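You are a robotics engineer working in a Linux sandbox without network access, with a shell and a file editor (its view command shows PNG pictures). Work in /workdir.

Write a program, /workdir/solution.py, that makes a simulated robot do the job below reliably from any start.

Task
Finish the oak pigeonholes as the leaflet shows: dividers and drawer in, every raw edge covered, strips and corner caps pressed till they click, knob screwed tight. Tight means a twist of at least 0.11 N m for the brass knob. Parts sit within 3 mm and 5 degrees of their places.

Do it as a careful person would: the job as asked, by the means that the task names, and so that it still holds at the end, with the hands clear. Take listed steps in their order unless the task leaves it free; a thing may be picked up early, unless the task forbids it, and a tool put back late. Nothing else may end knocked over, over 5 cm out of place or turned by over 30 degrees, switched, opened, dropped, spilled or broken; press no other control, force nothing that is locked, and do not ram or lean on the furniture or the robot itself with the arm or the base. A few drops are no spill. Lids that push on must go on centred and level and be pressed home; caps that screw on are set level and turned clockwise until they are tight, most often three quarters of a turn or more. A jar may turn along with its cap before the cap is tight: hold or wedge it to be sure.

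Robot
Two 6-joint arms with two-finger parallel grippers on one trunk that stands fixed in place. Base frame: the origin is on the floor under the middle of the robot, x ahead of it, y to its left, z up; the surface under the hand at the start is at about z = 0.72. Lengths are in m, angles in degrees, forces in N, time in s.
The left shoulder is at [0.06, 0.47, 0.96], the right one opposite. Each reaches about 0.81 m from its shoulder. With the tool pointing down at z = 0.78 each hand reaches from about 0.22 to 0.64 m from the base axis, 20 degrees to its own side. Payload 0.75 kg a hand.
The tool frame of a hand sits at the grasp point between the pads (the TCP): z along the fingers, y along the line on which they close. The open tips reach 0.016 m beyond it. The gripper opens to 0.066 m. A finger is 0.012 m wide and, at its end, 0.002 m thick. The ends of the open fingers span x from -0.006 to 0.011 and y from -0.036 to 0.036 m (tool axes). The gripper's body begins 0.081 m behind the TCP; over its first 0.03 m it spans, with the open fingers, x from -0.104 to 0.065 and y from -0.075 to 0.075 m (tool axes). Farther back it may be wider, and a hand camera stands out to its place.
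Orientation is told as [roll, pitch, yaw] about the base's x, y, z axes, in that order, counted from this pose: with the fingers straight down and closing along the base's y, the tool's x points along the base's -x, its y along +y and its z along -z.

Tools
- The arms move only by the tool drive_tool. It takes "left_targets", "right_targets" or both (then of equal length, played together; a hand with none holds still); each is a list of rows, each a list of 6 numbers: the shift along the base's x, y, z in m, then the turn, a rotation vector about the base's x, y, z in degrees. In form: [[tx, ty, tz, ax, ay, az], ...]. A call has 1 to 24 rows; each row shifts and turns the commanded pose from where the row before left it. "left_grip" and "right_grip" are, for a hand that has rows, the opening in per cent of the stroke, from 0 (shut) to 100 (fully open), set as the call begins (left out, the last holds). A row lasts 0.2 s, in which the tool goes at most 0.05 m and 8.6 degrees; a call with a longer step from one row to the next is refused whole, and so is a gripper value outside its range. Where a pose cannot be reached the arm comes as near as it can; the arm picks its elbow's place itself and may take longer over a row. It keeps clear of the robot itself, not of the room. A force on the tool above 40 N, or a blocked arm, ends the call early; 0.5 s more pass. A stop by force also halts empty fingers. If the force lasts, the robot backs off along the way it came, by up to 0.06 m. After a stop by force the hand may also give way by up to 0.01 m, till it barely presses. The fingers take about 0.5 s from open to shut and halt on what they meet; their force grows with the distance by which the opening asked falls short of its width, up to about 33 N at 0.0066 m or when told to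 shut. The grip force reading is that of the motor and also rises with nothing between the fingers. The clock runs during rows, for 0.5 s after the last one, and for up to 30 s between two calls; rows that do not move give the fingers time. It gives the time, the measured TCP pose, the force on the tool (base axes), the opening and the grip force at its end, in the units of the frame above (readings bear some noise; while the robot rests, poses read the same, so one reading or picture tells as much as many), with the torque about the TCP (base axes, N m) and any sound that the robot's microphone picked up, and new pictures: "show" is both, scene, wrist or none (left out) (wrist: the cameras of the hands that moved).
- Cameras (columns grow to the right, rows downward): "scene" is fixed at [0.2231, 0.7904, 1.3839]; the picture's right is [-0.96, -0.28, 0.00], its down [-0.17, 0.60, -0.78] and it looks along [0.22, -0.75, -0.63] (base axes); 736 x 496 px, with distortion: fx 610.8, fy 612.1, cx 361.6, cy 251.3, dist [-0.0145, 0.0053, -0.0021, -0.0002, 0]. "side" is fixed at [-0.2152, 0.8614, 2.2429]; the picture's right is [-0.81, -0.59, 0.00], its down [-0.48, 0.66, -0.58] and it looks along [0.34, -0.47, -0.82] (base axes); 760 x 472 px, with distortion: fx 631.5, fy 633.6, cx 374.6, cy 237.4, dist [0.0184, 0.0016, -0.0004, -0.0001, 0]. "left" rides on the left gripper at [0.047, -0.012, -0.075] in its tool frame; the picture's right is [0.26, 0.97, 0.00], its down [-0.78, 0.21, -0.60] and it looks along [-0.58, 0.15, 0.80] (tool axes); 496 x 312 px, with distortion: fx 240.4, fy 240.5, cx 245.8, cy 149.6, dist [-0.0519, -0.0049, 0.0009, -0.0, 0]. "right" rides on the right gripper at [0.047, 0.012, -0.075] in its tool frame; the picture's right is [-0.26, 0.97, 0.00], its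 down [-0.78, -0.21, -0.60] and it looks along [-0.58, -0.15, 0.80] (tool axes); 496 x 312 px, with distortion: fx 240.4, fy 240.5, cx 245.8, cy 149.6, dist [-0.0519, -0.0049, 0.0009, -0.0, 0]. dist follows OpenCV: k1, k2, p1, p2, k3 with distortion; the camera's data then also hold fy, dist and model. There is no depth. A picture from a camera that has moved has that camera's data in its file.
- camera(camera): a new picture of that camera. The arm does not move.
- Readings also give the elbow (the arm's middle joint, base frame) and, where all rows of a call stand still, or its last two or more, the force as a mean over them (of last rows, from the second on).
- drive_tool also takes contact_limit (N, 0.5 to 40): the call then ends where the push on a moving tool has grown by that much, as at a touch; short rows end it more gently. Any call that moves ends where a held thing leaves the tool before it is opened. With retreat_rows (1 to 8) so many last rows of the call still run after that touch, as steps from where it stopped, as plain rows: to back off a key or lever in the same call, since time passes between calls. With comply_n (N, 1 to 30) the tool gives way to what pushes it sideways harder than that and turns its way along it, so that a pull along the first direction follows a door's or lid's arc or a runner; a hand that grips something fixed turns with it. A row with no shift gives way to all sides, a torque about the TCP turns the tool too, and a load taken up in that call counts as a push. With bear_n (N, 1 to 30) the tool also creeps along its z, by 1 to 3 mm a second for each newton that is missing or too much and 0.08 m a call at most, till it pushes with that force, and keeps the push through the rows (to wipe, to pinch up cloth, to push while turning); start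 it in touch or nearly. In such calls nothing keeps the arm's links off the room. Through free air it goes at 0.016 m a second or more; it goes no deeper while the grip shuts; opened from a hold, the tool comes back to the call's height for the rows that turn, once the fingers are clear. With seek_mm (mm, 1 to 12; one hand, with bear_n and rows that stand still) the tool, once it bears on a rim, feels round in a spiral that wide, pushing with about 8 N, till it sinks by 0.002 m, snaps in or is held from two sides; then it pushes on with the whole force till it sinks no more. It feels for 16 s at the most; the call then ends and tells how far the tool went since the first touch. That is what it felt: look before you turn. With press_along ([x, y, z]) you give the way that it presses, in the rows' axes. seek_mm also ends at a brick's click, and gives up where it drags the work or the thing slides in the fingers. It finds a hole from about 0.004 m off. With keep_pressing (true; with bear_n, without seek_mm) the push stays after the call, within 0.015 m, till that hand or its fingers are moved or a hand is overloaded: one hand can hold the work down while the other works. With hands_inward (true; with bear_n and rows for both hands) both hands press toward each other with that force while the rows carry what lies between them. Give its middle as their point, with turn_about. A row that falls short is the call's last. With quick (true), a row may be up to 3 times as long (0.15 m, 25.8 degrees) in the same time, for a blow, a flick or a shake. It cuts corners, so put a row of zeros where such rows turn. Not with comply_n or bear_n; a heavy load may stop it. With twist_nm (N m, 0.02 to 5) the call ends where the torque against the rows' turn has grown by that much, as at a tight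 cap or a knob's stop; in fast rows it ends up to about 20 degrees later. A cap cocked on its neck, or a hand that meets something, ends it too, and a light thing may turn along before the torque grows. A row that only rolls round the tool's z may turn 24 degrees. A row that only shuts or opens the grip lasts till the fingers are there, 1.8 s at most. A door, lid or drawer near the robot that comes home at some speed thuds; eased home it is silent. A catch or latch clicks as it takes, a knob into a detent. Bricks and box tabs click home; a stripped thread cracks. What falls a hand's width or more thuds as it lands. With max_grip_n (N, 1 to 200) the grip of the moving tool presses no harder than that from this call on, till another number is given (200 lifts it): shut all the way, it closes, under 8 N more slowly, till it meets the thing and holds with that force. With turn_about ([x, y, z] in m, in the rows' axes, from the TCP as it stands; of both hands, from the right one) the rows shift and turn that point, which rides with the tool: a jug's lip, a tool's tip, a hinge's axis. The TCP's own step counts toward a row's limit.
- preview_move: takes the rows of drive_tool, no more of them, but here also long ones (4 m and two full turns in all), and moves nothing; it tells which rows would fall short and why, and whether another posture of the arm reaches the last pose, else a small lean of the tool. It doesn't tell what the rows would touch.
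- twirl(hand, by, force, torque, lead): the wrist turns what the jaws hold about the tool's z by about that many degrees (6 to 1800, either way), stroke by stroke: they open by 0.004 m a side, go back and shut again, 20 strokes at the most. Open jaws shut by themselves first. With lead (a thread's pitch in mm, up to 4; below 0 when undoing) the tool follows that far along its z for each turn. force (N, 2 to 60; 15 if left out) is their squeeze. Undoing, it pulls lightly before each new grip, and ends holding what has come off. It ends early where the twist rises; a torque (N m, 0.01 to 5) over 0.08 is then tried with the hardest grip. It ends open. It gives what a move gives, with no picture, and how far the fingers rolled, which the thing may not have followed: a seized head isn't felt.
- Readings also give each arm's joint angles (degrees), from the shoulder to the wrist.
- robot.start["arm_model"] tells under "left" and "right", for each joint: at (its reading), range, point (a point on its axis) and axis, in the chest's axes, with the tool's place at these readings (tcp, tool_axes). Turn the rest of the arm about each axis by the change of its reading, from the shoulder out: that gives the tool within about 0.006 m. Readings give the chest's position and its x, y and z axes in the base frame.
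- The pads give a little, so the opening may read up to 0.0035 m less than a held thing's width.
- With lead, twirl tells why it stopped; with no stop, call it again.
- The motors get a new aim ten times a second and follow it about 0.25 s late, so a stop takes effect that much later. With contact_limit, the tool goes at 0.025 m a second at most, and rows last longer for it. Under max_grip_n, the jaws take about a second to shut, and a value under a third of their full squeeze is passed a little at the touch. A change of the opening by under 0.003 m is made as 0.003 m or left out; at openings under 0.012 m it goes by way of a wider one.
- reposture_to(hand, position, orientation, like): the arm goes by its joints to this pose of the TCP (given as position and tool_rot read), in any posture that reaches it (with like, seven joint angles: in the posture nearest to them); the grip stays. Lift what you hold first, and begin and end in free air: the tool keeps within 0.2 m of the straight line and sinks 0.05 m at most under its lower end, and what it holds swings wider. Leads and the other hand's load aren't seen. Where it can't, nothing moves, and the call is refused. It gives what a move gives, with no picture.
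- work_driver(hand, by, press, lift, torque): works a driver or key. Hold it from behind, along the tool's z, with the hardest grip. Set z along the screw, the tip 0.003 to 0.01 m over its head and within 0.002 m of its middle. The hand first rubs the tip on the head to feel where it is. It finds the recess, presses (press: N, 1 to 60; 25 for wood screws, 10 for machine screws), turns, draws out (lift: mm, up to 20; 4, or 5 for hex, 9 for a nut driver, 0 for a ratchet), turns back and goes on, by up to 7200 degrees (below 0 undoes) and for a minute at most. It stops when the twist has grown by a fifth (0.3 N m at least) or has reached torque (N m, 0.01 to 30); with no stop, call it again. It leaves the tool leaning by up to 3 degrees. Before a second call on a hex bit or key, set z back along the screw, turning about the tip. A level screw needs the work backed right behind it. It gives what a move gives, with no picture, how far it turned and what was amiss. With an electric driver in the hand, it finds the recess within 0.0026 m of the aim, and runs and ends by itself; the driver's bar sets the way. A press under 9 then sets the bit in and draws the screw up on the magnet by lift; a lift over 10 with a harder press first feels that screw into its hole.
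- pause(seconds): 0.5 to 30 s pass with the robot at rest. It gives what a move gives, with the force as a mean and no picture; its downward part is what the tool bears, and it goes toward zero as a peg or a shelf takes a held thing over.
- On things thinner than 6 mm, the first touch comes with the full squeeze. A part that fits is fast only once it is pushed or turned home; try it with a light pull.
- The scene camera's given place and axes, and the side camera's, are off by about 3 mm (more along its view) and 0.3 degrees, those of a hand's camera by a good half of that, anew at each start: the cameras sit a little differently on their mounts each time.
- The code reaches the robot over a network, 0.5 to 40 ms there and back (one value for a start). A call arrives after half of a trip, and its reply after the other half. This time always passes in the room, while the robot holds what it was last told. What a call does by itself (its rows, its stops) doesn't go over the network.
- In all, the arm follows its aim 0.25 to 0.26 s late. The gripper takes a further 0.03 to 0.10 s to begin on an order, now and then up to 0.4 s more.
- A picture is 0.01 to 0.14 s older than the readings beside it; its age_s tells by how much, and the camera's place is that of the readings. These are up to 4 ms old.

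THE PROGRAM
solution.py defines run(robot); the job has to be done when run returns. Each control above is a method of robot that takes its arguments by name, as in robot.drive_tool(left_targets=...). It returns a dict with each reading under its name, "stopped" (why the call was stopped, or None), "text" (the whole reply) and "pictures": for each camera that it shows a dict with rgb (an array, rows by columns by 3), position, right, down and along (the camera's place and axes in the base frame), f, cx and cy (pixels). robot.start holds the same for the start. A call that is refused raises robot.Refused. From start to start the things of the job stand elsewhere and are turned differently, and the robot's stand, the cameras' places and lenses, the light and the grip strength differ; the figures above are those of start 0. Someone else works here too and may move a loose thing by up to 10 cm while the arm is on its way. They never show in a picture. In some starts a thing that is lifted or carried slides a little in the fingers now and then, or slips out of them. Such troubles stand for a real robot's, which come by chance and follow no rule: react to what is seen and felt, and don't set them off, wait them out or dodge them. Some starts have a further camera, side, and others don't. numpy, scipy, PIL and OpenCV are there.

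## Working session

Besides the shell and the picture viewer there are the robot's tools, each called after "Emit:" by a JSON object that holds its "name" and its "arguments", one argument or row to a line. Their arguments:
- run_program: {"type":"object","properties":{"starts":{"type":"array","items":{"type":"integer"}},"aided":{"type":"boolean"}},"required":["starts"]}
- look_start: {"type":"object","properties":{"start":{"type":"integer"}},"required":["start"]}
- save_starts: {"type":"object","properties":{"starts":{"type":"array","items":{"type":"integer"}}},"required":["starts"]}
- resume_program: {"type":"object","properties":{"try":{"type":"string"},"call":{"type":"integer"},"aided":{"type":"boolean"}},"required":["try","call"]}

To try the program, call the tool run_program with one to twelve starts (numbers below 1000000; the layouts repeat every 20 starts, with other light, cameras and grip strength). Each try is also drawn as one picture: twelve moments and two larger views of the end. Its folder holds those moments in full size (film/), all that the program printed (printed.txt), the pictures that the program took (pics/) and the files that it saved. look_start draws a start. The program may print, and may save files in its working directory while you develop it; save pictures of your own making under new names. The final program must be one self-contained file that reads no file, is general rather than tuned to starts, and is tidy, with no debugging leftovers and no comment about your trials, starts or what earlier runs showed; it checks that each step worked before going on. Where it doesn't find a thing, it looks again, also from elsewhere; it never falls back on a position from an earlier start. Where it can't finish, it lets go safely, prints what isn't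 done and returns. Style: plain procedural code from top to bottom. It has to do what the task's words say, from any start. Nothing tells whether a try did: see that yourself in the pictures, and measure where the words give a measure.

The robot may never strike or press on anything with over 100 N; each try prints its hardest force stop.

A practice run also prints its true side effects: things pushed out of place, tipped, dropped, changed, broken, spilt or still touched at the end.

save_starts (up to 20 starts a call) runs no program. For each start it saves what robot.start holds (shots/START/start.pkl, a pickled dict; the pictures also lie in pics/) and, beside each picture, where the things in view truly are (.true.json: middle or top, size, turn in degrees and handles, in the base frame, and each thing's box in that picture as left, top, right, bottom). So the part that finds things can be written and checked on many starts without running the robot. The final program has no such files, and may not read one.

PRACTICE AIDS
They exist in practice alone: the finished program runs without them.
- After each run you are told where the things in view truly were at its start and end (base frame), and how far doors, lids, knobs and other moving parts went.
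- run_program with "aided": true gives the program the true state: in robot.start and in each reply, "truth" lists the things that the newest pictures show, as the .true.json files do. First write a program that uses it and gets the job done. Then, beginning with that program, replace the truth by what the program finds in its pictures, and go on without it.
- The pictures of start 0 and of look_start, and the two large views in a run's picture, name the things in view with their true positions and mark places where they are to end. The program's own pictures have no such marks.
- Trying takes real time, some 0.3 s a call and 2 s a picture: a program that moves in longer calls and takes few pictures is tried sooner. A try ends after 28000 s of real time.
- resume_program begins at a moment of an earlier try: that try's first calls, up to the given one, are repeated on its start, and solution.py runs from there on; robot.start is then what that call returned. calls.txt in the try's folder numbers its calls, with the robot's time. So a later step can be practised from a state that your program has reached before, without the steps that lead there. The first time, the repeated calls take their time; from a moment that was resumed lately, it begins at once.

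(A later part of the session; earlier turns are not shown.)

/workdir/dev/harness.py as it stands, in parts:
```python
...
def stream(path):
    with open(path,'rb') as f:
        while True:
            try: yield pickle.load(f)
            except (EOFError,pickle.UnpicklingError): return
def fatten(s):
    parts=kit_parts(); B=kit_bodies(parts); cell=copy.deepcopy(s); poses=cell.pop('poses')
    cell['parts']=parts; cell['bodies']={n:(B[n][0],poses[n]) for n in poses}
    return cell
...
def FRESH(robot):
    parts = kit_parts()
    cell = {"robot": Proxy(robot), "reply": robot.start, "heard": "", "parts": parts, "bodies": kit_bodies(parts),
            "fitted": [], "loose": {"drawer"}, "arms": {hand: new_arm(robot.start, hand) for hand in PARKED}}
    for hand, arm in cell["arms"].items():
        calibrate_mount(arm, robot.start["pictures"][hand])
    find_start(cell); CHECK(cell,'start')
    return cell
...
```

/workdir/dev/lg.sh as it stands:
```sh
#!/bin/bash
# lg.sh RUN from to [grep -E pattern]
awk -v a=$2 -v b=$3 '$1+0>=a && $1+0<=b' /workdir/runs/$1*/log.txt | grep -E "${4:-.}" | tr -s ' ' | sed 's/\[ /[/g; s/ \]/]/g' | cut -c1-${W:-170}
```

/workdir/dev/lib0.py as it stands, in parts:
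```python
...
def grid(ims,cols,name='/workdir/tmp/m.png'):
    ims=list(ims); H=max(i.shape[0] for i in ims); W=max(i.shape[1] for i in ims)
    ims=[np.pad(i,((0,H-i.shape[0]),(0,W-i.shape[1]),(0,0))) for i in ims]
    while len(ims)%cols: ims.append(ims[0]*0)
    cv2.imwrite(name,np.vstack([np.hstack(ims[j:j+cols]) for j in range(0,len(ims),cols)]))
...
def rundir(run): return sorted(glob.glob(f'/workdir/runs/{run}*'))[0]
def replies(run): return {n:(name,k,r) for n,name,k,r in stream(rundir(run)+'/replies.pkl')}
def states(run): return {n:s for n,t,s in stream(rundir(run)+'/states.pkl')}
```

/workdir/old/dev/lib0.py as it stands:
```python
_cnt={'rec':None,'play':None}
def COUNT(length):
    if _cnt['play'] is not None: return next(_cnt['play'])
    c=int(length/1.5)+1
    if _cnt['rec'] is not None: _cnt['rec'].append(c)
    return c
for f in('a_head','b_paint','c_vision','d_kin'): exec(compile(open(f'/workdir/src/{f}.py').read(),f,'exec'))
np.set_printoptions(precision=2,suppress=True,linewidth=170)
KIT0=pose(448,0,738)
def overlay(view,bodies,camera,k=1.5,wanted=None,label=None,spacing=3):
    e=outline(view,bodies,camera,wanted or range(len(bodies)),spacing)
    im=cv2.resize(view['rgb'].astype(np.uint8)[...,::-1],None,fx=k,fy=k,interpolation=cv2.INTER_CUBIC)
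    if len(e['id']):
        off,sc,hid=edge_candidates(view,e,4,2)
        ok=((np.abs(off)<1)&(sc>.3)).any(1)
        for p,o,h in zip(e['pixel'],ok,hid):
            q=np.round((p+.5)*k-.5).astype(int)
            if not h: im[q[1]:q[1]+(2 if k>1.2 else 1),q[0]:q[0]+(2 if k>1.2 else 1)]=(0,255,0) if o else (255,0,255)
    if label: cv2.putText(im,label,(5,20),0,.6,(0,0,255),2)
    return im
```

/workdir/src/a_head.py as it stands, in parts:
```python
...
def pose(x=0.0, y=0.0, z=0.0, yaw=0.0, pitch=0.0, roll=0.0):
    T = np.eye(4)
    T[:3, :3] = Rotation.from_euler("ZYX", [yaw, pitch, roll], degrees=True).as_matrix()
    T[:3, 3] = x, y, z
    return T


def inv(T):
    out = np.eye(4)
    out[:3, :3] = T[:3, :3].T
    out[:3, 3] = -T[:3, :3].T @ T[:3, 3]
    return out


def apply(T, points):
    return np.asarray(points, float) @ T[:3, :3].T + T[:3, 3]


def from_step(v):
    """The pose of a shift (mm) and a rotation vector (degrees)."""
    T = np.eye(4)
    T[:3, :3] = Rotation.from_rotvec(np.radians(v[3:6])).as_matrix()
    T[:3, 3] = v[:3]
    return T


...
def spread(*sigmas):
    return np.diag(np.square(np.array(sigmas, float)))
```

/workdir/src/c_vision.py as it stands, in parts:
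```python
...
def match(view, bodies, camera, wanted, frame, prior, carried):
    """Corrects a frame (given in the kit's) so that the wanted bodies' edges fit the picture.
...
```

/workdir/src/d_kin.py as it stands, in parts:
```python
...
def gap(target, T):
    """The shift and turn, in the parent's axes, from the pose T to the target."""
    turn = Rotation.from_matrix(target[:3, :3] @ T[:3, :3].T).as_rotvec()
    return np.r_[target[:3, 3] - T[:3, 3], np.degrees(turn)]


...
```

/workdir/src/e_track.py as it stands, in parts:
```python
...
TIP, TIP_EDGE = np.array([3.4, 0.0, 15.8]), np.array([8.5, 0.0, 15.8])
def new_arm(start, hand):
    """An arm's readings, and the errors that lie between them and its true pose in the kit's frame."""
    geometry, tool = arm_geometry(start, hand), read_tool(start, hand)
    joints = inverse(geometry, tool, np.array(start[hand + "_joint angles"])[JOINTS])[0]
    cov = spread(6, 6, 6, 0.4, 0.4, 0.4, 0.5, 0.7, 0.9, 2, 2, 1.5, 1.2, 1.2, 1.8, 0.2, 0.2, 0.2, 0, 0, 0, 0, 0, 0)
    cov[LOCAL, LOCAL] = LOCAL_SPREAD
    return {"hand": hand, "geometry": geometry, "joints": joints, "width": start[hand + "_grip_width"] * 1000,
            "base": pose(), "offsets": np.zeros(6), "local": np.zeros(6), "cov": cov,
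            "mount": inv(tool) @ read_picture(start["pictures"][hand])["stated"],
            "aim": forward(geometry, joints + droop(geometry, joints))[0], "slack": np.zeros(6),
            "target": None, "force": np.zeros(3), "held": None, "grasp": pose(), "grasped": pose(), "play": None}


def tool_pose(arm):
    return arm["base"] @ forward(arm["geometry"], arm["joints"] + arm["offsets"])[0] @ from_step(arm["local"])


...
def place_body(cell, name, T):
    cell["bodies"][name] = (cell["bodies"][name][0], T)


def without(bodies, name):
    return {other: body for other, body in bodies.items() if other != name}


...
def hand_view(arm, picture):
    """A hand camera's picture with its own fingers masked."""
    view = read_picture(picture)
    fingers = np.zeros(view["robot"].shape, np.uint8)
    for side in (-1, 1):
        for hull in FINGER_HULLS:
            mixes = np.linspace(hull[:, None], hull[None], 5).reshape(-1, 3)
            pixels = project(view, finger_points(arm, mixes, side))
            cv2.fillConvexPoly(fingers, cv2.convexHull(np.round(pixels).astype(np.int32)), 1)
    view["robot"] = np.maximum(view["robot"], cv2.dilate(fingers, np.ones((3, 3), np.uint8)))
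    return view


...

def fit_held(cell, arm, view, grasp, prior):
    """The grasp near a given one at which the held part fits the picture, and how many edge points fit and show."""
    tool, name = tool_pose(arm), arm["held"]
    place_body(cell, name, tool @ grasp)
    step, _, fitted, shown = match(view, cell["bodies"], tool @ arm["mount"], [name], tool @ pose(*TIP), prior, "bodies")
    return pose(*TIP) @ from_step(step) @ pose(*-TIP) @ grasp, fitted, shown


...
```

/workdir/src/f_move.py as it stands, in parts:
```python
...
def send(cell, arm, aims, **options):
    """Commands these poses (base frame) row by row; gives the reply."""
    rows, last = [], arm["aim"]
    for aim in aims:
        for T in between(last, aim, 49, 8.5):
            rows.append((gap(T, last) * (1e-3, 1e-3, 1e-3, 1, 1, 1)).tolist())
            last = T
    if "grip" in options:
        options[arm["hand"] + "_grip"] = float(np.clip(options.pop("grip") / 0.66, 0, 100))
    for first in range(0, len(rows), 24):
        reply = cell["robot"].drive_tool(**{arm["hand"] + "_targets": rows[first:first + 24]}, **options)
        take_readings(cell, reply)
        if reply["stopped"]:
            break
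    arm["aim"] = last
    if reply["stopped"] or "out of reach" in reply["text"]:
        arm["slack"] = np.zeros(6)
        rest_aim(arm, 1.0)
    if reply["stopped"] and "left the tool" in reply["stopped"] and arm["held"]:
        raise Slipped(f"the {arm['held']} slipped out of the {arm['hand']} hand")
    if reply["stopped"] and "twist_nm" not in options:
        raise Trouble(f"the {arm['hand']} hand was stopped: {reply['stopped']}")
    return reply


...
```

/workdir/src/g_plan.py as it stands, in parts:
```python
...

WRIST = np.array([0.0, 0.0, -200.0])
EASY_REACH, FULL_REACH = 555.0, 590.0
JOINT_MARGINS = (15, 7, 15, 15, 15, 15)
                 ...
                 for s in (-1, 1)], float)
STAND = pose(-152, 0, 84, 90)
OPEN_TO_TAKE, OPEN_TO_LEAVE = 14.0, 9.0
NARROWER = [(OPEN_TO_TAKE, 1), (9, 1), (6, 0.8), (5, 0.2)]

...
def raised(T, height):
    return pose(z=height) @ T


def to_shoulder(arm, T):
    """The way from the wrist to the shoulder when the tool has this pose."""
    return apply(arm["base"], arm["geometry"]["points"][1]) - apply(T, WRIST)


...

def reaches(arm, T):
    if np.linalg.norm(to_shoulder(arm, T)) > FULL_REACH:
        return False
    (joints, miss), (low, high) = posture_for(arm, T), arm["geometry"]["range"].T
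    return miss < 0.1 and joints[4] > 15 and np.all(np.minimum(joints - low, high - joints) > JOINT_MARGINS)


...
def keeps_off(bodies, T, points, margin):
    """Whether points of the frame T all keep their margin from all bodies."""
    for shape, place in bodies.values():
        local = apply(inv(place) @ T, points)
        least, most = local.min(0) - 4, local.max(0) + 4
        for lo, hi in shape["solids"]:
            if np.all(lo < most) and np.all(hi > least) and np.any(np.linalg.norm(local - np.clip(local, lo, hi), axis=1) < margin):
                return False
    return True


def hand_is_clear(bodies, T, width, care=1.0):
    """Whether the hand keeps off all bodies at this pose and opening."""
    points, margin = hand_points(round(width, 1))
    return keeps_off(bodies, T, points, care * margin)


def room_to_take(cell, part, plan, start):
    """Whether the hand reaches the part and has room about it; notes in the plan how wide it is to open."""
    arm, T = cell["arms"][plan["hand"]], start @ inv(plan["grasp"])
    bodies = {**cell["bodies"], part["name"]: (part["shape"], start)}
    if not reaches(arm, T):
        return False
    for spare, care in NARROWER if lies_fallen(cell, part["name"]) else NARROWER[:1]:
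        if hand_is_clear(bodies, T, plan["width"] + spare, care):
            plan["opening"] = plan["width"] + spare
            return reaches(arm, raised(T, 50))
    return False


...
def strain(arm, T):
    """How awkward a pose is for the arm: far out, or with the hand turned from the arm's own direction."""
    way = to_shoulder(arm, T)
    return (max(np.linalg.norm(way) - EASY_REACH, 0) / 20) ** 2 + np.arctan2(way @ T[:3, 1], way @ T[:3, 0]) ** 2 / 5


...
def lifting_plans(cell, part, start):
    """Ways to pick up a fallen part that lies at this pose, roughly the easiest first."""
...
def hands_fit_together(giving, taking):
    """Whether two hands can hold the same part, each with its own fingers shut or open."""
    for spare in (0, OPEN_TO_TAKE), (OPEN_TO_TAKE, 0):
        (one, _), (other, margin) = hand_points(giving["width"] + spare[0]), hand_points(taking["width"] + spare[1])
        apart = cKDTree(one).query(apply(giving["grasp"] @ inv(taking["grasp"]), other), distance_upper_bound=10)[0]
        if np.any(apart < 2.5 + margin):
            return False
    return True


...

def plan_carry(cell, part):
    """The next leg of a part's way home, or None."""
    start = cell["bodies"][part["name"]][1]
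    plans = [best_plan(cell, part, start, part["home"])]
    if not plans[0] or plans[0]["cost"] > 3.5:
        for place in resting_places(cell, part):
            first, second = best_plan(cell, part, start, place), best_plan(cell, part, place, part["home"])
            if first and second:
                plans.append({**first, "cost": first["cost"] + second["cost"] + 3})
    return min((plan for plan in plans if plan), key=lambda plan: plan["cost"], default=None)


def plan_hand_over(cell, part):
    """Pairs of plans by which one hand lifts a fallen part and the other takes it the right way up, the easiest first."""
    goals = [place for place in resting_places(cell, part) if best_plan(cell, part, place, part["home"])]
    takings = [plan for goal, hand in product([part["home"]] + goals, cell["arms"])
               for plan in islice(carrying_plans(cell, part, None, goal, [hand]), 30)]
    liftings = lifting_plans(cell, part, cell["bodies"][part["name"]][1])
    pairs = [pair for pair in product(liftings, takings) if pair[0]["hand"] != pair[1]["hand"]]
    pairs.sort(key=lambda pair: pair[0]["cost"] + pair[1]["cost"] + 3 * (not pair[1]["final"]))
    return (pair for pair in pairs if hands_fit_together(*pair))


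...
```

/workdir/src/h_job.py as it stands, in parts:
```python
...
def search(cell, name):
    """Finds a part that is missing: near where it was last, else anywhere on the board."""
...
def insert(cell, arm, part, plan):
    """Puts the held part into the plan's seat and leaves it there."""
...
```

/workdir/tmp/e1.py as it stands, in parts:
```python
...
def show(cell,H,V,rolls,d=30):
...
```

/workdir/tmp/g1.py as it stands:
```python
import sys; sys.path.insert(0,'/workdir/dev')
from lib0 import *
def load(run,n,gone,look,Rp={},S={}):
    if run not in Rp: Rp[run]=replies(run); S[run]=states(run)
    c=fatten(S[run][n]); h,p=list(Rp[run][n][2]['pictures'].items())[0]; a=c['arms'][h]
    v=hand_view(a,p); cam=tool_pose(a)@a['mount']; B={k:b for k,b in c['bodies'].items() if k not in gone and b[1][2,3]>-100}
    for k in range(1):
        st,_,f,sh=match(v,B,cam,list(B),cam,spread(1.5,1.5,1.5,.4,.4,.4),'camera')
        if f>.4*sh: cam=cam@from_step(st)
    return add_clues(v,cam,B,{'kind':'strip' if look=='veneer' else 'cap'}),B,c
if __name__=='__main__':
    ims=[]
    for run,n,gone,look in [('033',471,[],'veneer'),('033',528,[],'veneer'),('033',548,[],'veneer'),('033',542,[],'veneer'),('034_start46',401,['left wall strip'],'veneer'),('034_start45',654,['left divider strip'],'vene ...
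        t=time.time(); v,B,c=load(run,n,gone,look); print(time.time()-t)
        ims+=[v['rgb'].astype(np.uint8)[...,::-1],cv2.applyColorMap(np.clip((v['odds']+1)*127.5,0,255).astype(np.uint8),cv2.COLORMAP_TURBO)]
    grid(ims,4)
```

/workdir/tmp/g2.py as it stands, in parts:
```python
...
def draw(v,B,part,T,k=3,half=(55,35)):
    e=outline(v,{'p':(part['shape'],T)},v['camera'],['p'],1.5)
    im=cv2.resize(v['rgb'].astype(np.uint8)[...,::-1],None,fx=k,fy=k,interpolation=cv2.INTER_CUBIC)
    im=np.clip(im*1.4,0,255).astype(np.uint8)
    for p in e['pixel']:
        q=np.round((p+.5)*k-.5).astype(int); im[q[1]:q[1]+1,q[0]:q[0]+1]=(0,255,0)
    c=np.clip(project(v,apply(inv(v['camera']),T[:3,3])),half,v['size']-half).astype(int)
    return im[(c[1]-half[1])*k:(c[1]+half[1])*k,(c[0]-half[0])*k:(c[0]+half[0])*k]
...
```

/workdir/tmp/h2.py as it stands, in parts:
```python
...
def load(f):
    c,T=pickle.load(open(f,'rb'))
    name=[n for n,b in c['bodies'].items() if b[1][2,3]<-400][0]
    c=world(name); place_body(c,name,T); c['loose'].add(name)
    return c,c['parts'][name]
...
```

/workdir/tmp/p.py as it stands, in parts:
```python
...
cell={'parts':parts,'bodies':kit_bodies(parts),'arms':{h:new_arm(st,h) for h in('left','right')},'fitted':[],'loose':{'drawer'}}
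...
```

```bash
cd /workdir; cat > tmp/pv3.py <<'E'
import sys; sys.path.insert(0,'/workdir/dev')
from lib0 import *
import glob,re
from scipy.optimize import least_squares
D=[]
for f in glob.glob('runs/039*/pv.pkl'):
    for h,T,t in pickle.load(open(f,'rb')):
        m=re.search(r"\(row (\d+): (.*?); short by ([\d.]+)",t)
        if m and 'body' in m[2] and int(m[1])>1: D.append(pose(-12*(int(m[1])-1)+float(m[3])*1000*0.5)@T)
D=np.array(D)
def pts(P): return np.einsum('nij,kj->nki',D[:,:3,:3],P)+D[:,None,:3,3]
def res(p):
    P=p[2:].reshape(-1,4); Q=pts(P[:,:3]); d=np.hypot(np.maximum(Q[...,0]-p[0],0),np.maximum(Q[...,2]-p[1],0))+np.minimum(np.maximum(Q[...,0]-p[0],Q[...,2]-p[1]),0)
    return (d-P[:,3]).min(1)
for K in (1,2,4):
  best=None
  for seed in range(20):
    r=np.random.default_rng(seed); p0=np.r_[r.uniform(100,200),r.uniform(750,870),np.c_[r.normal(0,40,(K,3))+(0,0,-100),np.full(K,40)].ravel()]
    s=least_squares(res,p0,loss='soft_l1',f_scale=3)
    if best is None or s.cost<best.cost: best=s
  print(best.x[:2],best.x[2:].reshape(-1,4),np.percentile(res(best.x),[0,2,10,50,90,98,100]))
for z in (16,-40,-81,-120,-200):
    Q=pts(np.array([[0,0,z]]))[:,0]; A=np.c_[np.ones(len(Q)),Q[:,2]-850]; c=np.linalg.lstsq(A,Q[:,0],rcond=None)[0]; print(z,c,np.percentile(Q[:,0]-A@c,[0,10,50,90,100]))
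E
python3 tmp/pv3.py
```

```text
[ 66.56 748.28] [[-11.67  -0.12 -68.82 199.13]] [-45.53 -33.93 -20.26   0.24  14.53  31.82  36.18]
[185.42 833.41] [[-11.52   2.4  -84.99  59.09]
 [ -4.66   2.24  18.84  24.82]] [-35.95 -23.91 -14.46   0.22  14.28  23.91  42.7 ]
[112.5  768.53] [[-104.77   15.28 -108.29   83.19]
 [   0.23    2.38  -83.2   142.55]
 [   0.19  -31.78    4.89   95.11]
 [   0.84   35.52   -0.4    93.66]] [-23.06 -18.71  -7.71  -0.25  11.66  21.41  39.47]
16 [203.32  -0.68] [-65.37 -33.39  -7.5   45.67 108.57]
-40 [217.13  -0.77] [-52.67 -21.62  -0.1   24.44  75.97]
-81 [229.01  -0.7 ] [-67.4  -26.2    1.42  21.44  54.65]
-120 [230.76  -0.56] [-83.28 -28.32   3.68  28.35  53.69]
-200 [191.19  -0.16] [-129.9   -51.55    4.3    48.05   66.16]
```

```bash
cd /workdir; W=190 dev/lg.sh 038_start60 196 232 | grep -v " hand " | head -60; W=190 dev/lg.sh 038_start59 222 236 | cut -c1-190| tail -22
```

```text
196 move right [-0.32 -1.03 -1. -0.23 0.54 -0.45]
197 rough far strip [-7.85 -225.46 5.53 2.65 -0. 179.98] 2.3032796 3
198 move right [4.69 -0.97 0.51 0.2 -0.29 -0.16]
200 move right [-2.83 -1.77 1.65 -0.06 0.2 0.48]
202 move right [0.79 2.95 -2.59 0.23 0.26 -0.14]
205 move right [-0.93 0.3 -0.31 -0. 0.17 0.31]
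207 move right [0.64 1.53 2.61 0.18 -0.08 -0.03]
208 fits -0.606:-90 -0.581:-92 -0.541:180 -0.535:178 -0.519:-178 -0.458:45 -0.455:3 -0.455:76
208 fits -0.669:-90 -0.667:-90 -0.593:179 -0.593:177 -0.592:178 -0.527:30 -0.513:6
208 fits -0.667:-90 -0.667:-90 -0.590:178
208 fallen far strip [-8.7 -218.18 7.74] [-0.58 -0.11 -90.] 0.77 5
208 == CHECK found far strip clock 508.4 real 761 cpu 117
208 PLAN far strip ('right', 90, 0, 115, -2.6) ('left', 6.4, 0, 5, 0, 180) False
210 move right [-0.51 0.96 -0.9 -0.31 -0.15 -0.17]
211 shows far strip 0.8
211 see drawer [0. 0. 0. 0. 0. 0.] 0 0
212 move right [3.2 0.93 1.03 -0.26 -0.07 -0.03]
213 shows far strip 0.74
213 see drawer [0. 0. 0. 0. 0. 0.] 0 0
214 move right [1.03 -0.27 0.6 0.28 -0.25 -0.13]
216 grip far strip 6.7 of 8.0 [0.3 -0.66 -0.27 0.25 0.01 -0.2]
217 move right [-1.26 -0.83 0.05 -0.03 0.39 0.08]
218 move right [-1.85 -1.13 -1.9 -0.01 0.08 -0.13]
219 held [0.37 0.13 0.34 0.85 -0.01 -0.05] 42 42 | far [0.05 0.04 0.8 0.54 0.09 -0.06] 52 52 
219 meet 0.73 [-130. 90. 210. -49.77 15.03 -27.81]
220 move right [-2.12 0.17 0.6 -0.14 -0.35 0.39]
221 held [0.06 0.3 0.09 0.43 -0.02 0.64] 32 32 | far [-0.69 0.03 1.36 1.03 -1.01 0.4] 37 37 
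222 move left [0.39 2.46 -0.12 -0.11 0.04 -0.05]
223 see far strip [0.27 0.65 -0.72 0.22 0.27 0.22] 13 64
224 move left [1.24 0.09 -0.07 0.09 -0.14 0.03]
225 see far strip [0.06 0.43 -0.57 0.18 0.27 -0.04] 10 59
226 move left [2.39 0.46 1.3 -0.11 -0.36 0.46]
228 move left [1.35 0.29 1.07 -0.14 0.06 0.34]
229 move left [1.99 0.44 0.84 -0. 0.1 0.24]
230 taken over 0.0 [1.39 0.87 -0.14 0.14 0.15 0.05]
231 *** drive_tool ['heard: thud, thud']
232 move right [0.67 -0.76 0.2 0.04 -0.29 -0.06]
222 move right [-0.68 -0.32 1.28 -0.02 0.23 0.27]
223 hand right [-0.12 -0.12 -0.07 0.02 -0. 0.06] 826 910 
224 move right [-2.2 0.65 -0.38 0.43 0.11 0.06]
225 hand right [0.38 -0.01 0.29 -0. -0.08 0.02] 664 744 
227 move right [0.48 0.2 -0.95 0.15 0.37 -0.21]
228 hand right [-0.61 0.38 -0.03 0.12 0.05 0.01] 581 755 
231 move right [-0.83 1.08 -2.21 0.25 0.45 0.16]
232 hand right [0.24 0.09 -0.15 0.08 -0.05 -0.02] 692 822 
232 fits -0.416:-88 -0.416:-88 -0.400:-169 -0.378:-167 -0.351:34 -0.351:29 -0.324:90 -0.302:149
232 fits -0.487:-89 -0.486:-89 -0.460:-169 -0.448:-169 -0.408:30 -0.406:31 -0.375:90
232 fits -0.493:-88 -0.492:-88 -0.460:-170
232 fallen near strip [-27.81 -180.67 7.81] [-179.69 0. -88.43] 0.63 5
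232 == CHECK found near strip clock 580.5 real 846 cpu 147
232 PLAN near strip ('right', 270, -30, 115, 3.8) ('left', 6.4, 0, 10, 0, 180) True
232 FAILED Traceback (most recent call last):
232 == CHECK failed near strip clock 580.5 real 848 cpu 150
234 move left [0.17 -0.28 -0.88 0.1 0.14 -0.34]
235 move left [1.99 0.08 0.17 -0.03 0.01 0.05]
```

```bash
cd /workdir; cat dev/lib0.py | head -60; cat tmp/g2.py | head -30; cat tmp/p.py; cat tmp/h2.py; grep -A12 "FAILED" runs/038_start59/log.txt | tail -14 | cut -c1-200
```

```text
import glob
_cnt={'rec':None,'play':None}
def COUNT(length):
    if _cnt['play'] is not None: return next(_cnt['play'])
    c=int(length/1.5)+1
    if _cnt['rec'] is not None: _cnt['rec'].append(c)
    return c
for _f in sorted(glob.glob('/workdir/src/*.py')): exec(compile(open(_f).read(),_f,'exec'))
np.set_printoptions(precision=2,suppress=True,linewidth=170)
KIT0=pose(453,-15,738)
def overlay(view,bodies,camera,k=1.5,wanted=None,label=None,spacing=3,mask=False):
    e=outline(view,bodies,camera,wanted or list(bodies),spacing)
    rgb=view['rgb'].astype(np.uint8)[...,::-1].copy()
    if mask: rgb[view['robot']>0,0]=120
    im=cv2.resize(rgb,None,fx=k,fy=k,interpolation=cv2.INTER_CUBIC)
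    if len(e['id']):
        off,sc,hid=edge_candidates(view,e,4,2)
        ok=((np.abs(off)<1)&(sc>.3)).any(1)
        for p,o,h in zip(e['pixel'],ok,hid):
            q=np.round((p+.5)*k-.5).astype(int)
            if not h: im[q[1]:q[1]+(2 if k>1.2 else 1),q[0]:q[0]+(2 if k>1.2 else 1)]=(0,255,0) if o else (255,0,255)
    if label: cv2.putText(im,label,(5,20),0,.6,(0,0,255),2)
    return im
def grid(ims,cols,name='/workdir/tmp/m.png'):
    ims=list(ims); H=max(i.shape[0] for i in ims); W=max(i.shape[1] for i in ims)
    ims=[np.pad(i,((0,H-i.shape[0]),(0,W-i.shape[1]),(0,0))) for i in ims]
    while len(ims)%cols: ims.append(ims[0]*0)
    cv2.imwrite(name,np.vstack([np.hstack(ims[j:j+cols]) for j in range(0,len(ims),cols)]))
exec(open('/workdir/dev/harness.py').read())
def rundir(run): return sorted(glob.glob(f'/workdir/runs/{run}*'))[0]
def replies(run): return {n:(name,k,r) for n,name,k,r in stream(rundir(run)+'/replies.pkl')}
def states(run): return {n:s for n,t,s in stream(rundir(run)+'/states.pkl')}
import sys; sys.path.insert(0,'/workdir/dev'); sys.path.insert(0,'/workdir/tmp')
from lib0 import *
import lib0
from g1 import load
lib0.NOTE=lambda *a: print('   ',*a)
def draw(v,B,part,T,k=3,half=(55,35)):
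    e=outline(v,{'p':(part['shape'],T)},v['camera'],['p'],1.5)
    im=cv2.resize(v['rgb'].astype(np.uint8)[...,::-1],None,fx=k,fy=k,interpolation=cv2.INTER_CUBIC)
    im=np.clip(im*1.4,0,255).astype(np.uint8)
    for p in e['pixel']:
        q=np.round((p+.5)*k-.5).astype(int); im[q[1]:q[1]+1,q[0]:q[0]+1]=(0,255,0)
    c=np.clip(project(v,apply(inv(v['camera']),T[:3,3])),half,v['size']-half).astype(int)
    return im[(c[1]-half[1])*k:(c[1]+half[1])*k,(c[0]-half[0])*k:(c[0]+half[0])*k]
if __name__=='__main__':
    ims=[]
    for name,ids,c0 in (('left upright strip',(446,448,450,452),(-69,-322)),('right wall strip',(465,467,469,471),(-55,-340)),('left divider strip',(483,485,487,489),(112,-282)),('right divider strip',(503,505,507,509),(110,-360)),('right upright strip',(542,544,546,548),(-54,-104))):
        V=[load('033',n,[],'veneer') for n in ids]; views=[v[0] for v in V]; part=V[0][2]['parts'][name]
        t=time.time(); R,o=rough_pose(views,part,c0,200); print(name,to_step(R),o,time.time()-t)
        T,m=fallen_pose(views,part,R); print('  ->',T[:3,3],Rotation.from_matrix(T[:3,:3]).as_euler('ZYX',degrees=True),m,time.time()-t)
        ims+=[draw(v,None,part,T) for v in views]
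    grid(ims,4)
import sys; sys.path.insert(0,'/workdir/dev')
from lib0 import *
st=pickle.load(open('shots/3/start.pkl','rb'))
parts=kit_parts()
cell={'parts':parts,'bodies':kit_bodies(parts),'arms':{h:new_arm(st,h) for h in('left','right')},'fitted':[],'loose':{'drawer'}}
for a in cell['arms'].values(): a['base']=inv(KIT0)
def go(arm,T,trav=True):
    way=way_to(cell,arm,T) if trav else [T]
    if way is None: print('   NO WAY',to_step(T)); arm['joints']=joints_for(arm,T,np.array([40.,20,80,0,70,40]))[0]; return '!'
    p,_=joint_path(arm,way,35,7); arm['joints']=p[-1]; return f'{len(way)}/{len(p)}/{min(q[4] for q in p):.0f}'
for n,p in parts.items():
    for k in range(3):
        t=time.time(); plan=plan_carry(cell,p); arm=cell['arms'][plan['hand']]; o=[]
        for h,a in cell['arms'].items():
            if a is not arm: o.append(go(a,PARKED[h]))
        T=cell['bodies'][n][1]@inv(plan['grasp']); o.append(go(arm,raised(T,max(plan['depth']+35,115-apply(T,TIP)[2])))); go(arm,T,0)
        arm['held']=n; arm['grasp']=plan['grasp']
        o.append(go(arm,travel_pose(cell,arm,entry_tool(arm,p,plan,0,0,20,1,1)))); go(arm,plan['seat']@inv(plan['grasp']),0); arm['held']=None
        if plan['final'] and p['kind'] in('cap','strip','drawer'): o.append(go(arm,raised(pressing_pose(arm,plan['seat'][:3,3]),22)))
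        print(f'{n:22s}',round(plan['cost'],2),plan['dev'],to_step(plan['seat'])[:2],o)
        place_body(cell,n,plan['seat'])
        if plan['final']: cell['fitted'].append(n); break
import sys; sys.path.insert(0,'/workdir/dev'); sys.path.insert(0,'/workdir/tmp')
from lib0 import *
import lib0
from h1 import world
from multiprocessing import Pool
def load(f):
    c,T=pickle.load(open(f,'rb'))
    name=[n for n,b in c['bodies'].items() if b[1][2,3]<-400][0]
    c=world(name); place_body(c,name,T); c['loose'].add(name)
    return c,c['parts'][name]
def one(f):
    c,part=load(f); t=time.time(); T=c['bodies'][part['name']][1]
    o=f"{f[17:-4]} {part['name']} {T[:3,3].round()} up {T[2,:3].round(1)} "
    plan=plan_carry(c,part)
    if plan: return o+f"direct {plan['dev']} {time.time()-t:.0f}s"
    L=list(lifting_plans(c,part,T)); g,k=next(plan_hand_over(c,part),(None,None))
    if g: return o+f"{len(L)} lifts; {g['dev']} cost {g['cost']:.1f} spare {g['opening']-g['width']:.0f} -> {k['dev']} {k['final']} {time.time()-t:.0f}s"
    if hasattr(lib0,'plan_drag'):
        d=plan_drag(c,part)
        if d: return o+f"{len(L)} lifts; DRAG {d['hand']} {d['dev']} {time.time()-t:.0f}s"
    return o+f"{len(L)} lifts; NONE {time.time()-t:.0f}s"
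if __name__=='__main__':
    with Pool(2) as P:
        for l in P.imap(one,sorted(glob.glob('tmp/fit_'+sys.argv[1]+'*.pkl'))): print(l)
232 FAILED Traceback (most recent call last):
  File "solution.py", line 2127, in DROP
    if carry(cell,part): break
       ~~~~~^^^^^^^^^^^
  File "solution.py", line 1878, in carry
    if not take(cell, call_up(cell, lifting["hand"]), part, lifting):
           ~~~~^^^^^^^^^^^^^^^^^^^^^^^^^^^^^^^^^^^^^^^^^^^^^^^^^^^^^
  File "solution.py", line 1580, in take
    travel(cell, arm, raised(high, max(115 - apply(high, TIP)[2], 0)), grip=plan["opening"])
    ~~~~~~^^^^^^^^^^^^^^^^^^^^^^^^^^^^^^^^^^^^^^^^^^^^^^^^^^^^^^^^^^^^^^^^^^^^^^^^^^^^^^^^^^
  File "solution.py", line 1399, in travel
    raise Trouble(f"the {arm['hand']} hand doesn't get to {np.round(target[:3, 3])}")
<run_path>.Trouble: the right hand doesn't get to [-148. -173.  130.]
```

```bash
cd /workdir; for d in runs/03[5-8]*; do grep -nE " meet | taken over|see .* [0-9]+ [0-9]+$|== CHECK (OK|failed)" $d/log.txt | awk -v d=${d: -2} '/ meet /{on=1; s=d" "$1} on&&/ see /{s=s" | "$3" "$4" "$5" "$(NF-1)"/"$NF} on&&/taken over/{s=s" => "$4; on=0; pend=1} pend&&/CHECK/{print s, $4; pend=0}' ; done | sed 's/[0-9]*://' | cut -c1-150
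```

```text
51 193 => 15.0 OK
52 239 => 14.9 failed
50 100 | right wall strip 77/82 | right wall strip 62/62 => 14.9 OK
53 76 | right wall strip 60/68 | right wall strip 45/57 => 14.8 OK
54 82 | far right cap 4/17 | far right cap 2/18 => 11.0 failed
54 177 | far strip [-0.06 48/54 | far strip [ 50/58 => 14.7 OK
56 76 | far left cap 7/10 | far left cap 11/14 => 14.4 OK
56 149 | left divider strip 24/24 | left divider strip 33/36 => 10.8 OK
57 53 | far right cap 17/18 | far right cap 13/15 => 14.4 OK
57 127 | knob [-1.18 0.32 14/18 | knob [ 0.53 14/25 => 23.6 OK
58 110 | middle divider strip 12/19 | middle divider strip 20/23 => 10.9 OK
59 50 | knob [-0.14 -0.05 13/32 | knob [-0.06 0.21 8/39 => 27.3 OK
59 118 | far left cap 3/15 | far left cap 15/28 => 14.3 OK
60 51 | knob [ 0.95 12/18 | knob [-0.5 0.44 20/26 => 23.3 OK
60 124 | far right cap 17/17 | far right cap 14/14 => 14.4 OK
60 219 | far strip [ 13/64 | far strip [ 10/59 => 0.0 OK
61 54 | near right cap 16/22 | near right cap 29/31 => 21.2 failed
61 116 | right divider strip 41/44 | right divider strip 29/42 => 10.7 OK
62 158 | knob [ 0.16 25/34 | knob [ 0.09 26/40 => 23.3 OK
63 51 | left divider strip 27/31 | left divider strip 34/45 => 10.8 OK
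64 53 | near left cap 11/23 | near left cap 15/27 => 20.5 failed
```

View /workdir/start0/pics/000_side.png

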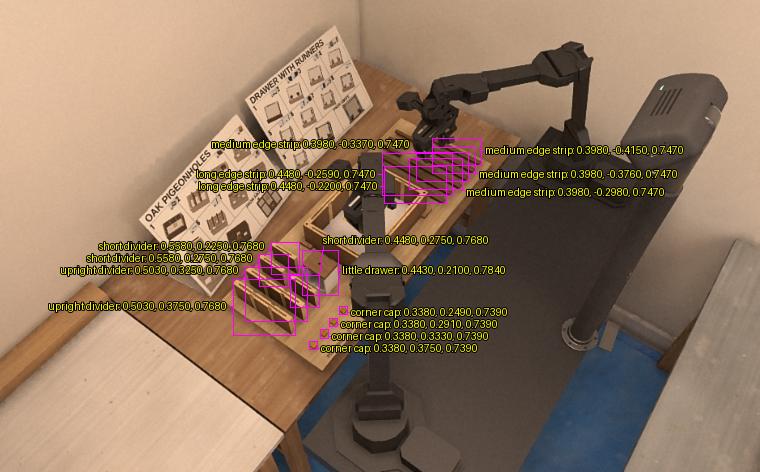

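```bash
cd /workdir; cat > tmp/ho1.py <<'E'
import sys; sys.path.insert(0,'/workdir/dev'); sys.path.insert(0,'/workdir/tmp')
from lib0 import *
import re
from g2 import draw
import lib0; lib0.NOTE=lambda *a:0
ims=[]
for run in ['038_start54','038_start56','038_start57','038_start59','038_start60','038_start62']:
    L=open(rundir(run)+'/log.txt').read().split('\n'); on=False; ids=[]
    for l in L:
        if ' meet ' in l: on=True
        if 'taken over' in l: on=False
        if on and re.match(r'\d+ see ',l): ids.append(int(l.split()[0]))
    Rp=replies(run); S={}
    for n,t,s in stream(rundir(run)+'/states.pkl'):
        if t=='' and n in ids: S[n]=s
    for n in ids:
        c=fatten(S[n]); h,p=list(Rp[n][2]['pictures'].items())[0]; tk=c['arms'][h]; gv=[a for a in c['arms'].values() if a is not tk][0]
        v=hand_view(tk,p); cam=tool_pose(tk)@tk['mount']; name=gv['held']; o=f'{run[-2:]} {n} {name:20s}'
        for prior in (spread(1,1,1,.8,.8,.8),spread(1.5,1.2,1.5,2,6,1.5),spread(2,1.2,2,3,15,2)):
            place_body(c,name,tool_pose(gv)@gv['grasp'])
            st,_,f,sh=match(v,c['bodies'],cam,[name],tool_pose(gv)@pose(*TIP),prior,'bodies'); o+=f' | {st.round(1)} {f}/{sh}'
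        print(re.sub(' +',' ',o))
        if f<0.6*sh or n in(223,225):
            T=tool_pose(gv)@pose(*TIP)@from_step(st)@pose(*-TIP)@gv['grasp']; ims.append(draw({**v,'camera':cam},None,c['parts'][name],T,2,(110,70)))
grid(ims,3)
E
OMP_NUM_THREADS=1 python3 tmp/ho1.py
```

```text
54 87 far right cap | [ 0.1 0.3 -0.1 0. -0. 0. ] 4/17 | [ 1.4 0.2 0. 0.1 -1.5 -0.1] 9/19 | [ 1.1 0.1 0.1 0.1 -7.9 -0.1] 11/25
54 89 far right cap | [ 0.3 0.3 -0.2 0. -0. 0. ] 2/18 | [ 0.7 0.3 -0.3 0.1 -0.6 0. ] 2/17 | [ 1.6 0.1 -0.3 -0.1 -4.2 0.2] 10/25
54 181 far strip | [ 0. -0.1 -0.6 -0. -0.2 0.3] 49/54 | [-0.1 0. -0.6 -0.1 -0.2 0.4] 48/54 | [-0.2 0. -0.6 -0.1 -0.2 0.5] 47/53
54 183 far strip | [-0. 0.2 -0.1 -0. -0. -0.1] 50/58 | [ 0. 0.3 -0.1 -0.2 -0. -0.1] 50/58 | [-0. 0.4 -0.1 -0.6 0. 0. ] 55/63
56 80 far left cap | [-0. 0.4 -0.2 -0. 0. 0.1] 7/10 | [ 0.9 0.3 -0.8 0. 1.9 0.4] 8/8 | [-0.5 0.2 -0.7 -0.1 4.3 0.4] 15/18
56 82 far left cap | [ 1.3 0.6 -0.9 0.1 0.1 0.2] 11/14 | [ 0.3 0.5 -0.6 0. 0.9 0.1] 18/27 | [ 0.2 0.4 -0.9 0. 0.8 0.2] 19/29
56 155 left divider strip | [ 0.6 0.4 -1.1 0. -0.2 -0.1] 24/24 | [ 0.7 0.3 -1.2 -0.1 -0.3 -0.2] 24/24 | [ 0.8 0.2 -1.2 -0.2 -0.4 -0.2] 24/24
56 157 left divider strip | [-0.4 0.5 0.3 -0.1 -0.2 -0.2] 33/36 | [-0.3 0.4 0.3 -0.3 -0.3 -0.5] 32/35 | [-0.3 0.3 0.3 -0.5 -0.3 -0.6] 32/35
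57 58 far right cap | [ 0.1 0.3 -0.5 0. -0.1 0. ] 17/18 | [ 0.5 0.3 -0.5 0.1 -0.1 -0.2] 11/11 | [ 0.4 0.2 -0.7 0. 1.2 -0.1] 15/15
57 60 far right cap | [ 0.6 0.1 -0.2 0. 0. -0. ] 13/15 | [ 0.6 0.1 -0.2 0.1 0.7 -0.1] 13/16 | [ 0.4 -0.2 -0.5 0. -2.2 0.2] 21/24
57 131 knob | [ 0.9 0.7 -0.5 0. -0.1 0. ] 14/18 | [ 0.5 0.7 -0.5 0.2 -1.5 -0. ] 8/17 | [ 0.7 0.3 -0.5 0.5 2.9 -0.1] 10/17
57 133 knob | [-0.6 -0.1 -0.4 0. -0. 0. ] 14/25 | [-0.8 0.1 -0.8 -0. 3.2 -0.1] 17/24 | [-0.8 0.3 -1.3 0.1 5.4 0. ] 16/22
59 55 knob | [ 1. -0.1 -0.1 0. -0. -0. ] 13/32 | [ 1. 0.2 -0.5 0.1 -1. 0. ] 10/31 | [ 0.8 0.1 -1.2 -0.1 -5.4 0. ] 13/31
59 57 knob | [ 0.9 -0.1 -0.3 -0. -0.1 0. ] 9/39 | [ 1. -0.2 -0.7 -0.1 -1.9 0. ] 13/43 | [ 0.6 -0.5 -0.8 -0.1 -7.7 0. ] 8/38
59 123 far left cap | [ 0.6 0.2 -0.4 0. 0. 0. ] 4/16 | [ 0.9 0.1 -0.4 0. 0.5 0.1] 5/17 | [ 1. -0. -0.4 0. 0.8 0.1] 8/21
59 125 far left cap | [ 1.1 0.1 -0.4 -0. -0. -0. ] 15/28 | [ 1.2 0.1 -0.5 -0.3 -0.7 -0. ] 14/28 | [ 1.2 0.1 -0.5 -0.7 -1.1 -0. ] 14/28
60 55 knob | [-1.1 0.6 0.2 -0. 0. 0. ] 12/18 | [-0.8 1.3 -0.5 0.4 -5.2 -0. ] 15/17 | [-1. 1.1 -0.3 1. -2.7 -0.2] 15/19
60 57 knob | [ 0.5 0.3 -0.5 -0. -0.1 0. ] 20/26 | [ 0.6 0.7 -1.8 0.1 -4.2 -0.1] 22/25 | [ 0.5 0.7 -1.8 -0.1 -7.3 -0.2] 20/25
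60 129 far right cap | [ 0.1 0.2 -0.4 0. -0.1 0. ] 17/17 | [ 0.5 0.2 -0.3 0. -0. -0.1] 11/11 | [ 0.4 0.1 -0.6 -0. -0.3 0.1] 17/17
60 131 far right cap | [ 0.3 -0.1 -0. 0. 0.1 0.1] 13/14 | [ 0.1 -0.5 -0.6 -0. 0. 0.7] 21/21 | [ 0.2 -0.2 -0.3 -0.1 4.1 0.5] 19/19
60 223 far strip | [ 0.1 -0.1 0.3 0. -2.9 0.5] 38/40 | [ 0.1 -0.2 0.1 0.1 -3.1 0.1] 37/38 | [ 0.1 -0.2 0.1 0.1 -3.1 0.2] 37/38
60 225 far strip | [-0. -1.2 0.5 -0.2 -3.2 -0.8] 66/80 | [ 0.3 -1. 0.3 -0.1 -3.4 -1.3] 68/82 | [ 0.6 -0.8 0.2 0. -3.4 -1.5] 70/87
62 162 knob | [-0.3 0.8 0.2 0. 0. 0. ] 24/34 | [-0.4 0.7 0.6 0.5 2.2 -0. ] 26/33 | [-0.3 0.8 0.5 0.5 4.3 0.1] 24/32
62 164 knob | [ 0.1 -0. 0.1 0. -0. -0. ] 26/40 | [ 0. -0. 0.6 0.1 2.2 -0.1] 25/39 | [-0.2 -0.3 0.9 0.3 0.8 0.1] 29/38
```

```bash
cd /workdir; cp -r src old/src_ctx11; python3 - <<'E'
import re
def sub(f,a,b,n=1):
    s=open(f).read(); assert s.count(a)>=1,(f,a); 
    if n==1: assert s.count(a)==1,(f,a,s.count(a))
    open(f,'w').write(s.replace(a,b))
T='src/e_track.py'; G='src/g_plan.py'; H='src/h_job.py'; M='src/f_move.py'
sub(T,'''def fit_held(cell, arm, view, grasp, prior):
    """The grasp near a given one at which the held part fits the picture, and how many edge points fit and show."""
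    tool, name = tool_pose(arm), arm["held"]
    place_body(cell, name, tool @ grasp)
    step, _, fitted, shown = match(view, cell["bodies"], tool @ arm["mount"], [name], tool @ pose(*TIP), prior, "bodies")
''','''def fit_held(cell, arm, view, grasp, prior):
    """The grasp near a given one at which the held part fits a hand's view, and how many edge points fit and show."""
    tool, name, viewer = tool_pose(arm), arm["held"], cell["arms"][view["hand"]]
    place_body(cell, name, tool @ grasp)
    camera = tool_pose(viewer) @ viewer["mount"]
    step, _, fitted, shown = match(view, cell["bodies"], camera, [name], tool @ pose(*TIP), prior, "bodies")
''')
sub(T,'''    view["robot"] = np.maximum(view["robot"], cv2.dilate(fingers, np.ones((3, 3), np.uint8)))
    return view
''','''    return {**view, "hand": arm["hand"], "robot": np.maximum(view["robot"], cv2.dilate(fingers, np.ones((3, 3), np.uint8)))}
''')
sub(T,'''"grasped": pose(), "play": None}''','''"grasped": pose(), "play": None,
            "failed": []}''')
sub(M,'''    if reply["stopped"] and "left the tool" in reply["stopped"] and arm["held"]:''','''    if arm["held"] and ("left the tool" in (reply["stopped"] or "") or arm["width"] < 1.0):''')
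sub(G,'''def reaches(arm, T):
    if np.linalg.norm(to_shoulder(arm, T)) > FULL_REACH:
        return False
''','''def reaches(arm, T):
    """Whether the arm holds this pose with all joints well inside their ranges, and clear of the robot's own plate."""
    from_plate = (apply(inv(arm["base"]) @ T, KNUCKLES) - PLATE)[::2]
    if np.linalg.norm(to_shoulder(arm, T)) > FULL_REACH or np.linalg.norm(from_plate) < PLATE_BERTH:
        return False
''')
sub(G,'''WRIST = np.array([0.0, 0.0, -200.0])
''','''WRIST, KNUCKLES = np.array([0.0, 0.0, -200.0]), np.array([-12.0, 0.0, -69.0])
PLATE, PLATE_BERTH = np.array([67.0, 0.0, 748.0]), 226.0
''')
sub(G,'''    bodies = {**cell["bodies"], part["name"]: (part["shape"], start)}
    if not reaches(arm, T):
        return False
''','''    bodies = {**cell["bodies"], part["name"]: (part["shape"], start)}
    if not reaches(arm, T) or any(np.abs(gap(T, failed)).max() < 12 for failed in arm["failed"]):
        return False
''')
sub(G,'''            plan["opening"] = plan["width"] + spare
            return reaches(arm, raised(T, 50))
''','''            plan["opening"] = plan["width"] + spare
            return reaches(arm, raised(T, 50)) and hand_is_clear(without(bodies, part["name"]), T, plan["width"], care)
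''')
sub(G,'''    for spare in (0, OPEN_TO_TAKE), (OPEN_TO_TAKE, 0):
''','''    for spare in (0, 0), (0, OPEN_TO_TAKE), (OPEN_TO_TAKE, 0), (0, OPEN_TO_TAKE / 2), (OPEN_TO_TAKE / 2, 0):
''')
sub(G,'''        least, most = local.min(0) - 4, local.max(0) + 4''','''        least, most = local.min(0) - np.max(margin), local.max(0) + np.max(margin)''')
sub(G,'''def plan_carry(cell, part):
    """The next leg of a part's way home, or None."""
    start = cell["bodies"][part["name"]][1]
    plans =''','''def plan_carry(cell, part, start):
    """The next leg of a part's way home from this pose, or None."""
    plans =''')
sub(G,'''def plan_hand_over(cell, part):
    """Pairs of plans by which one hand lifts a fallen part and the other takes it the right way up, the easiest first."""''','''def plan_hand_over(cell, part, start):
    """The plans by which one hand lifts a fallen part and the other takes it the right way up, or None."""''')
sub(G,'''    liftings = lifting_plans(cell, part, cell["bodies"][part["name"]][1])
    pairs = [pair for pair in product(liftings, takings) if pair[0]["hand"] != pair[1]["hand"]]
    pairs.sort(key=lambda pair: pair[0]["cost"] + pair[1]["cost"] + 3 * (not pair[1]["final"]))
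    return (pair for pair in pairs if hands_fit_together(*pair))
''','''    pairs = [pair for pair in product(islice(lifting_plans(cell, part, start), 60), takings) if pair[0]["hand"] != pair[1]["hand"]]
    pairs.sort(key=lambda pair: pair[0]["cost"] + pair[1]["cost"] + 3 * (not pair[1]["final"]))
    return next((pair for pair in pairs if hands_fit_together(*pair)), None)


def free_places(cell, arm, part, lie):
    """Poses on clear ground at which the hand can lay its part down the same way up as it lay, the easiest first."""
    heading, pitch, roll = Rotation.from_matrix(lie[:3, :3]).as_euler("ZYX", degrees=True)
    lie = pose(pitch=pitch * (part["kind"] != "strip"), roll=roll)
    points, others, places = part["shape"]["points"], without(cell["bodies"], part["name"]), []
    for (x, y, ground), yaw in product(FREE_SPOTS, range(0, 360, 30)):
        T = pose(x, y, ground - apply(lie, points)[:, 2].min(), yaw) @ lie
        tool = T @ inv(arm["grasp"])
        if (reaches(arm, tool) and reaches(arm, raised(tool, 100)) and hand_is_clear(others, tool, arm["width"] + OPEN_TO_TAKE, 0.5)
                and apply(T, points)[:, 0].min() > -150 and keeps_off(others, raised(T, 3), points, 2)
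                and keeps_off(others, raised(T, 21), points, 20) and (ground == 0) == (np.abs(apply(T, points)[:, 1]).max() < 430)):
            places.append((strain(arm, tool), T))
    return [T for _, T in sorted(places, key=lambda place: place[0])]


def plan_lay_down(cell, arm, part, lie):
    """The free place from which the held part is most easily taken on, or None."""
    def effort(T):
        plan = plan_carry(cell, part, T)
        pair = not plan and plan_hand_over(cell, part, T)
        return plan["cost"] if plan else pair[0]["cost"] + pair[1]["cost"] + 3 if pair else 99

    return min(free_places(cell, arm, part, lie)[:8], key=effort, default=None)
''')
sub(G,'''STAND = pose(-152, 0, 84, 90)
''','''STAND = pose(-152, 0, 84, 90)
FREE_SPOTS = [(0, 350, 0), (40, 300, 0), (-20, -475, -18)]
''')
E
grep -n "plan_carry\|plan_hand_over" src/*.py dev/harness.py tmp/p.py tmp/h2.py
```

```text
src/g_plan.py:194:def plan_carry(cell, part, start):
src/g_plan.py:205:def plan_hand_over(cell, part, start):
src/g_plan.py:233:        plan = plan_carry(cell, part, T)
src/g_plan.py:234:        pair = not plan and plan_hand_over(cell, part, T)
src/h_job.py:522:    lifting = plan = plan_carry(cell, part)
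src/h_job.py:524:        lifting, plan = next(plan_hand_over(cell, part), (None, None))
dev/harness.py:62:        plan=plan_carry(cell,part); arm=call_up(cell,plan['hand'])
tmp/p.py:13:        t=time.time(); plan=plan_carry(cell,p); arm=cell['arms'][plan['hand']]; o=[]
tmp/h2.py:14:    plan=plan_carry(c,part)
tmp/h2.py:16:    L=list(lifting_plans(c,part,T)); g,k=next(plan_hand_over(c,part),(None,None))
```

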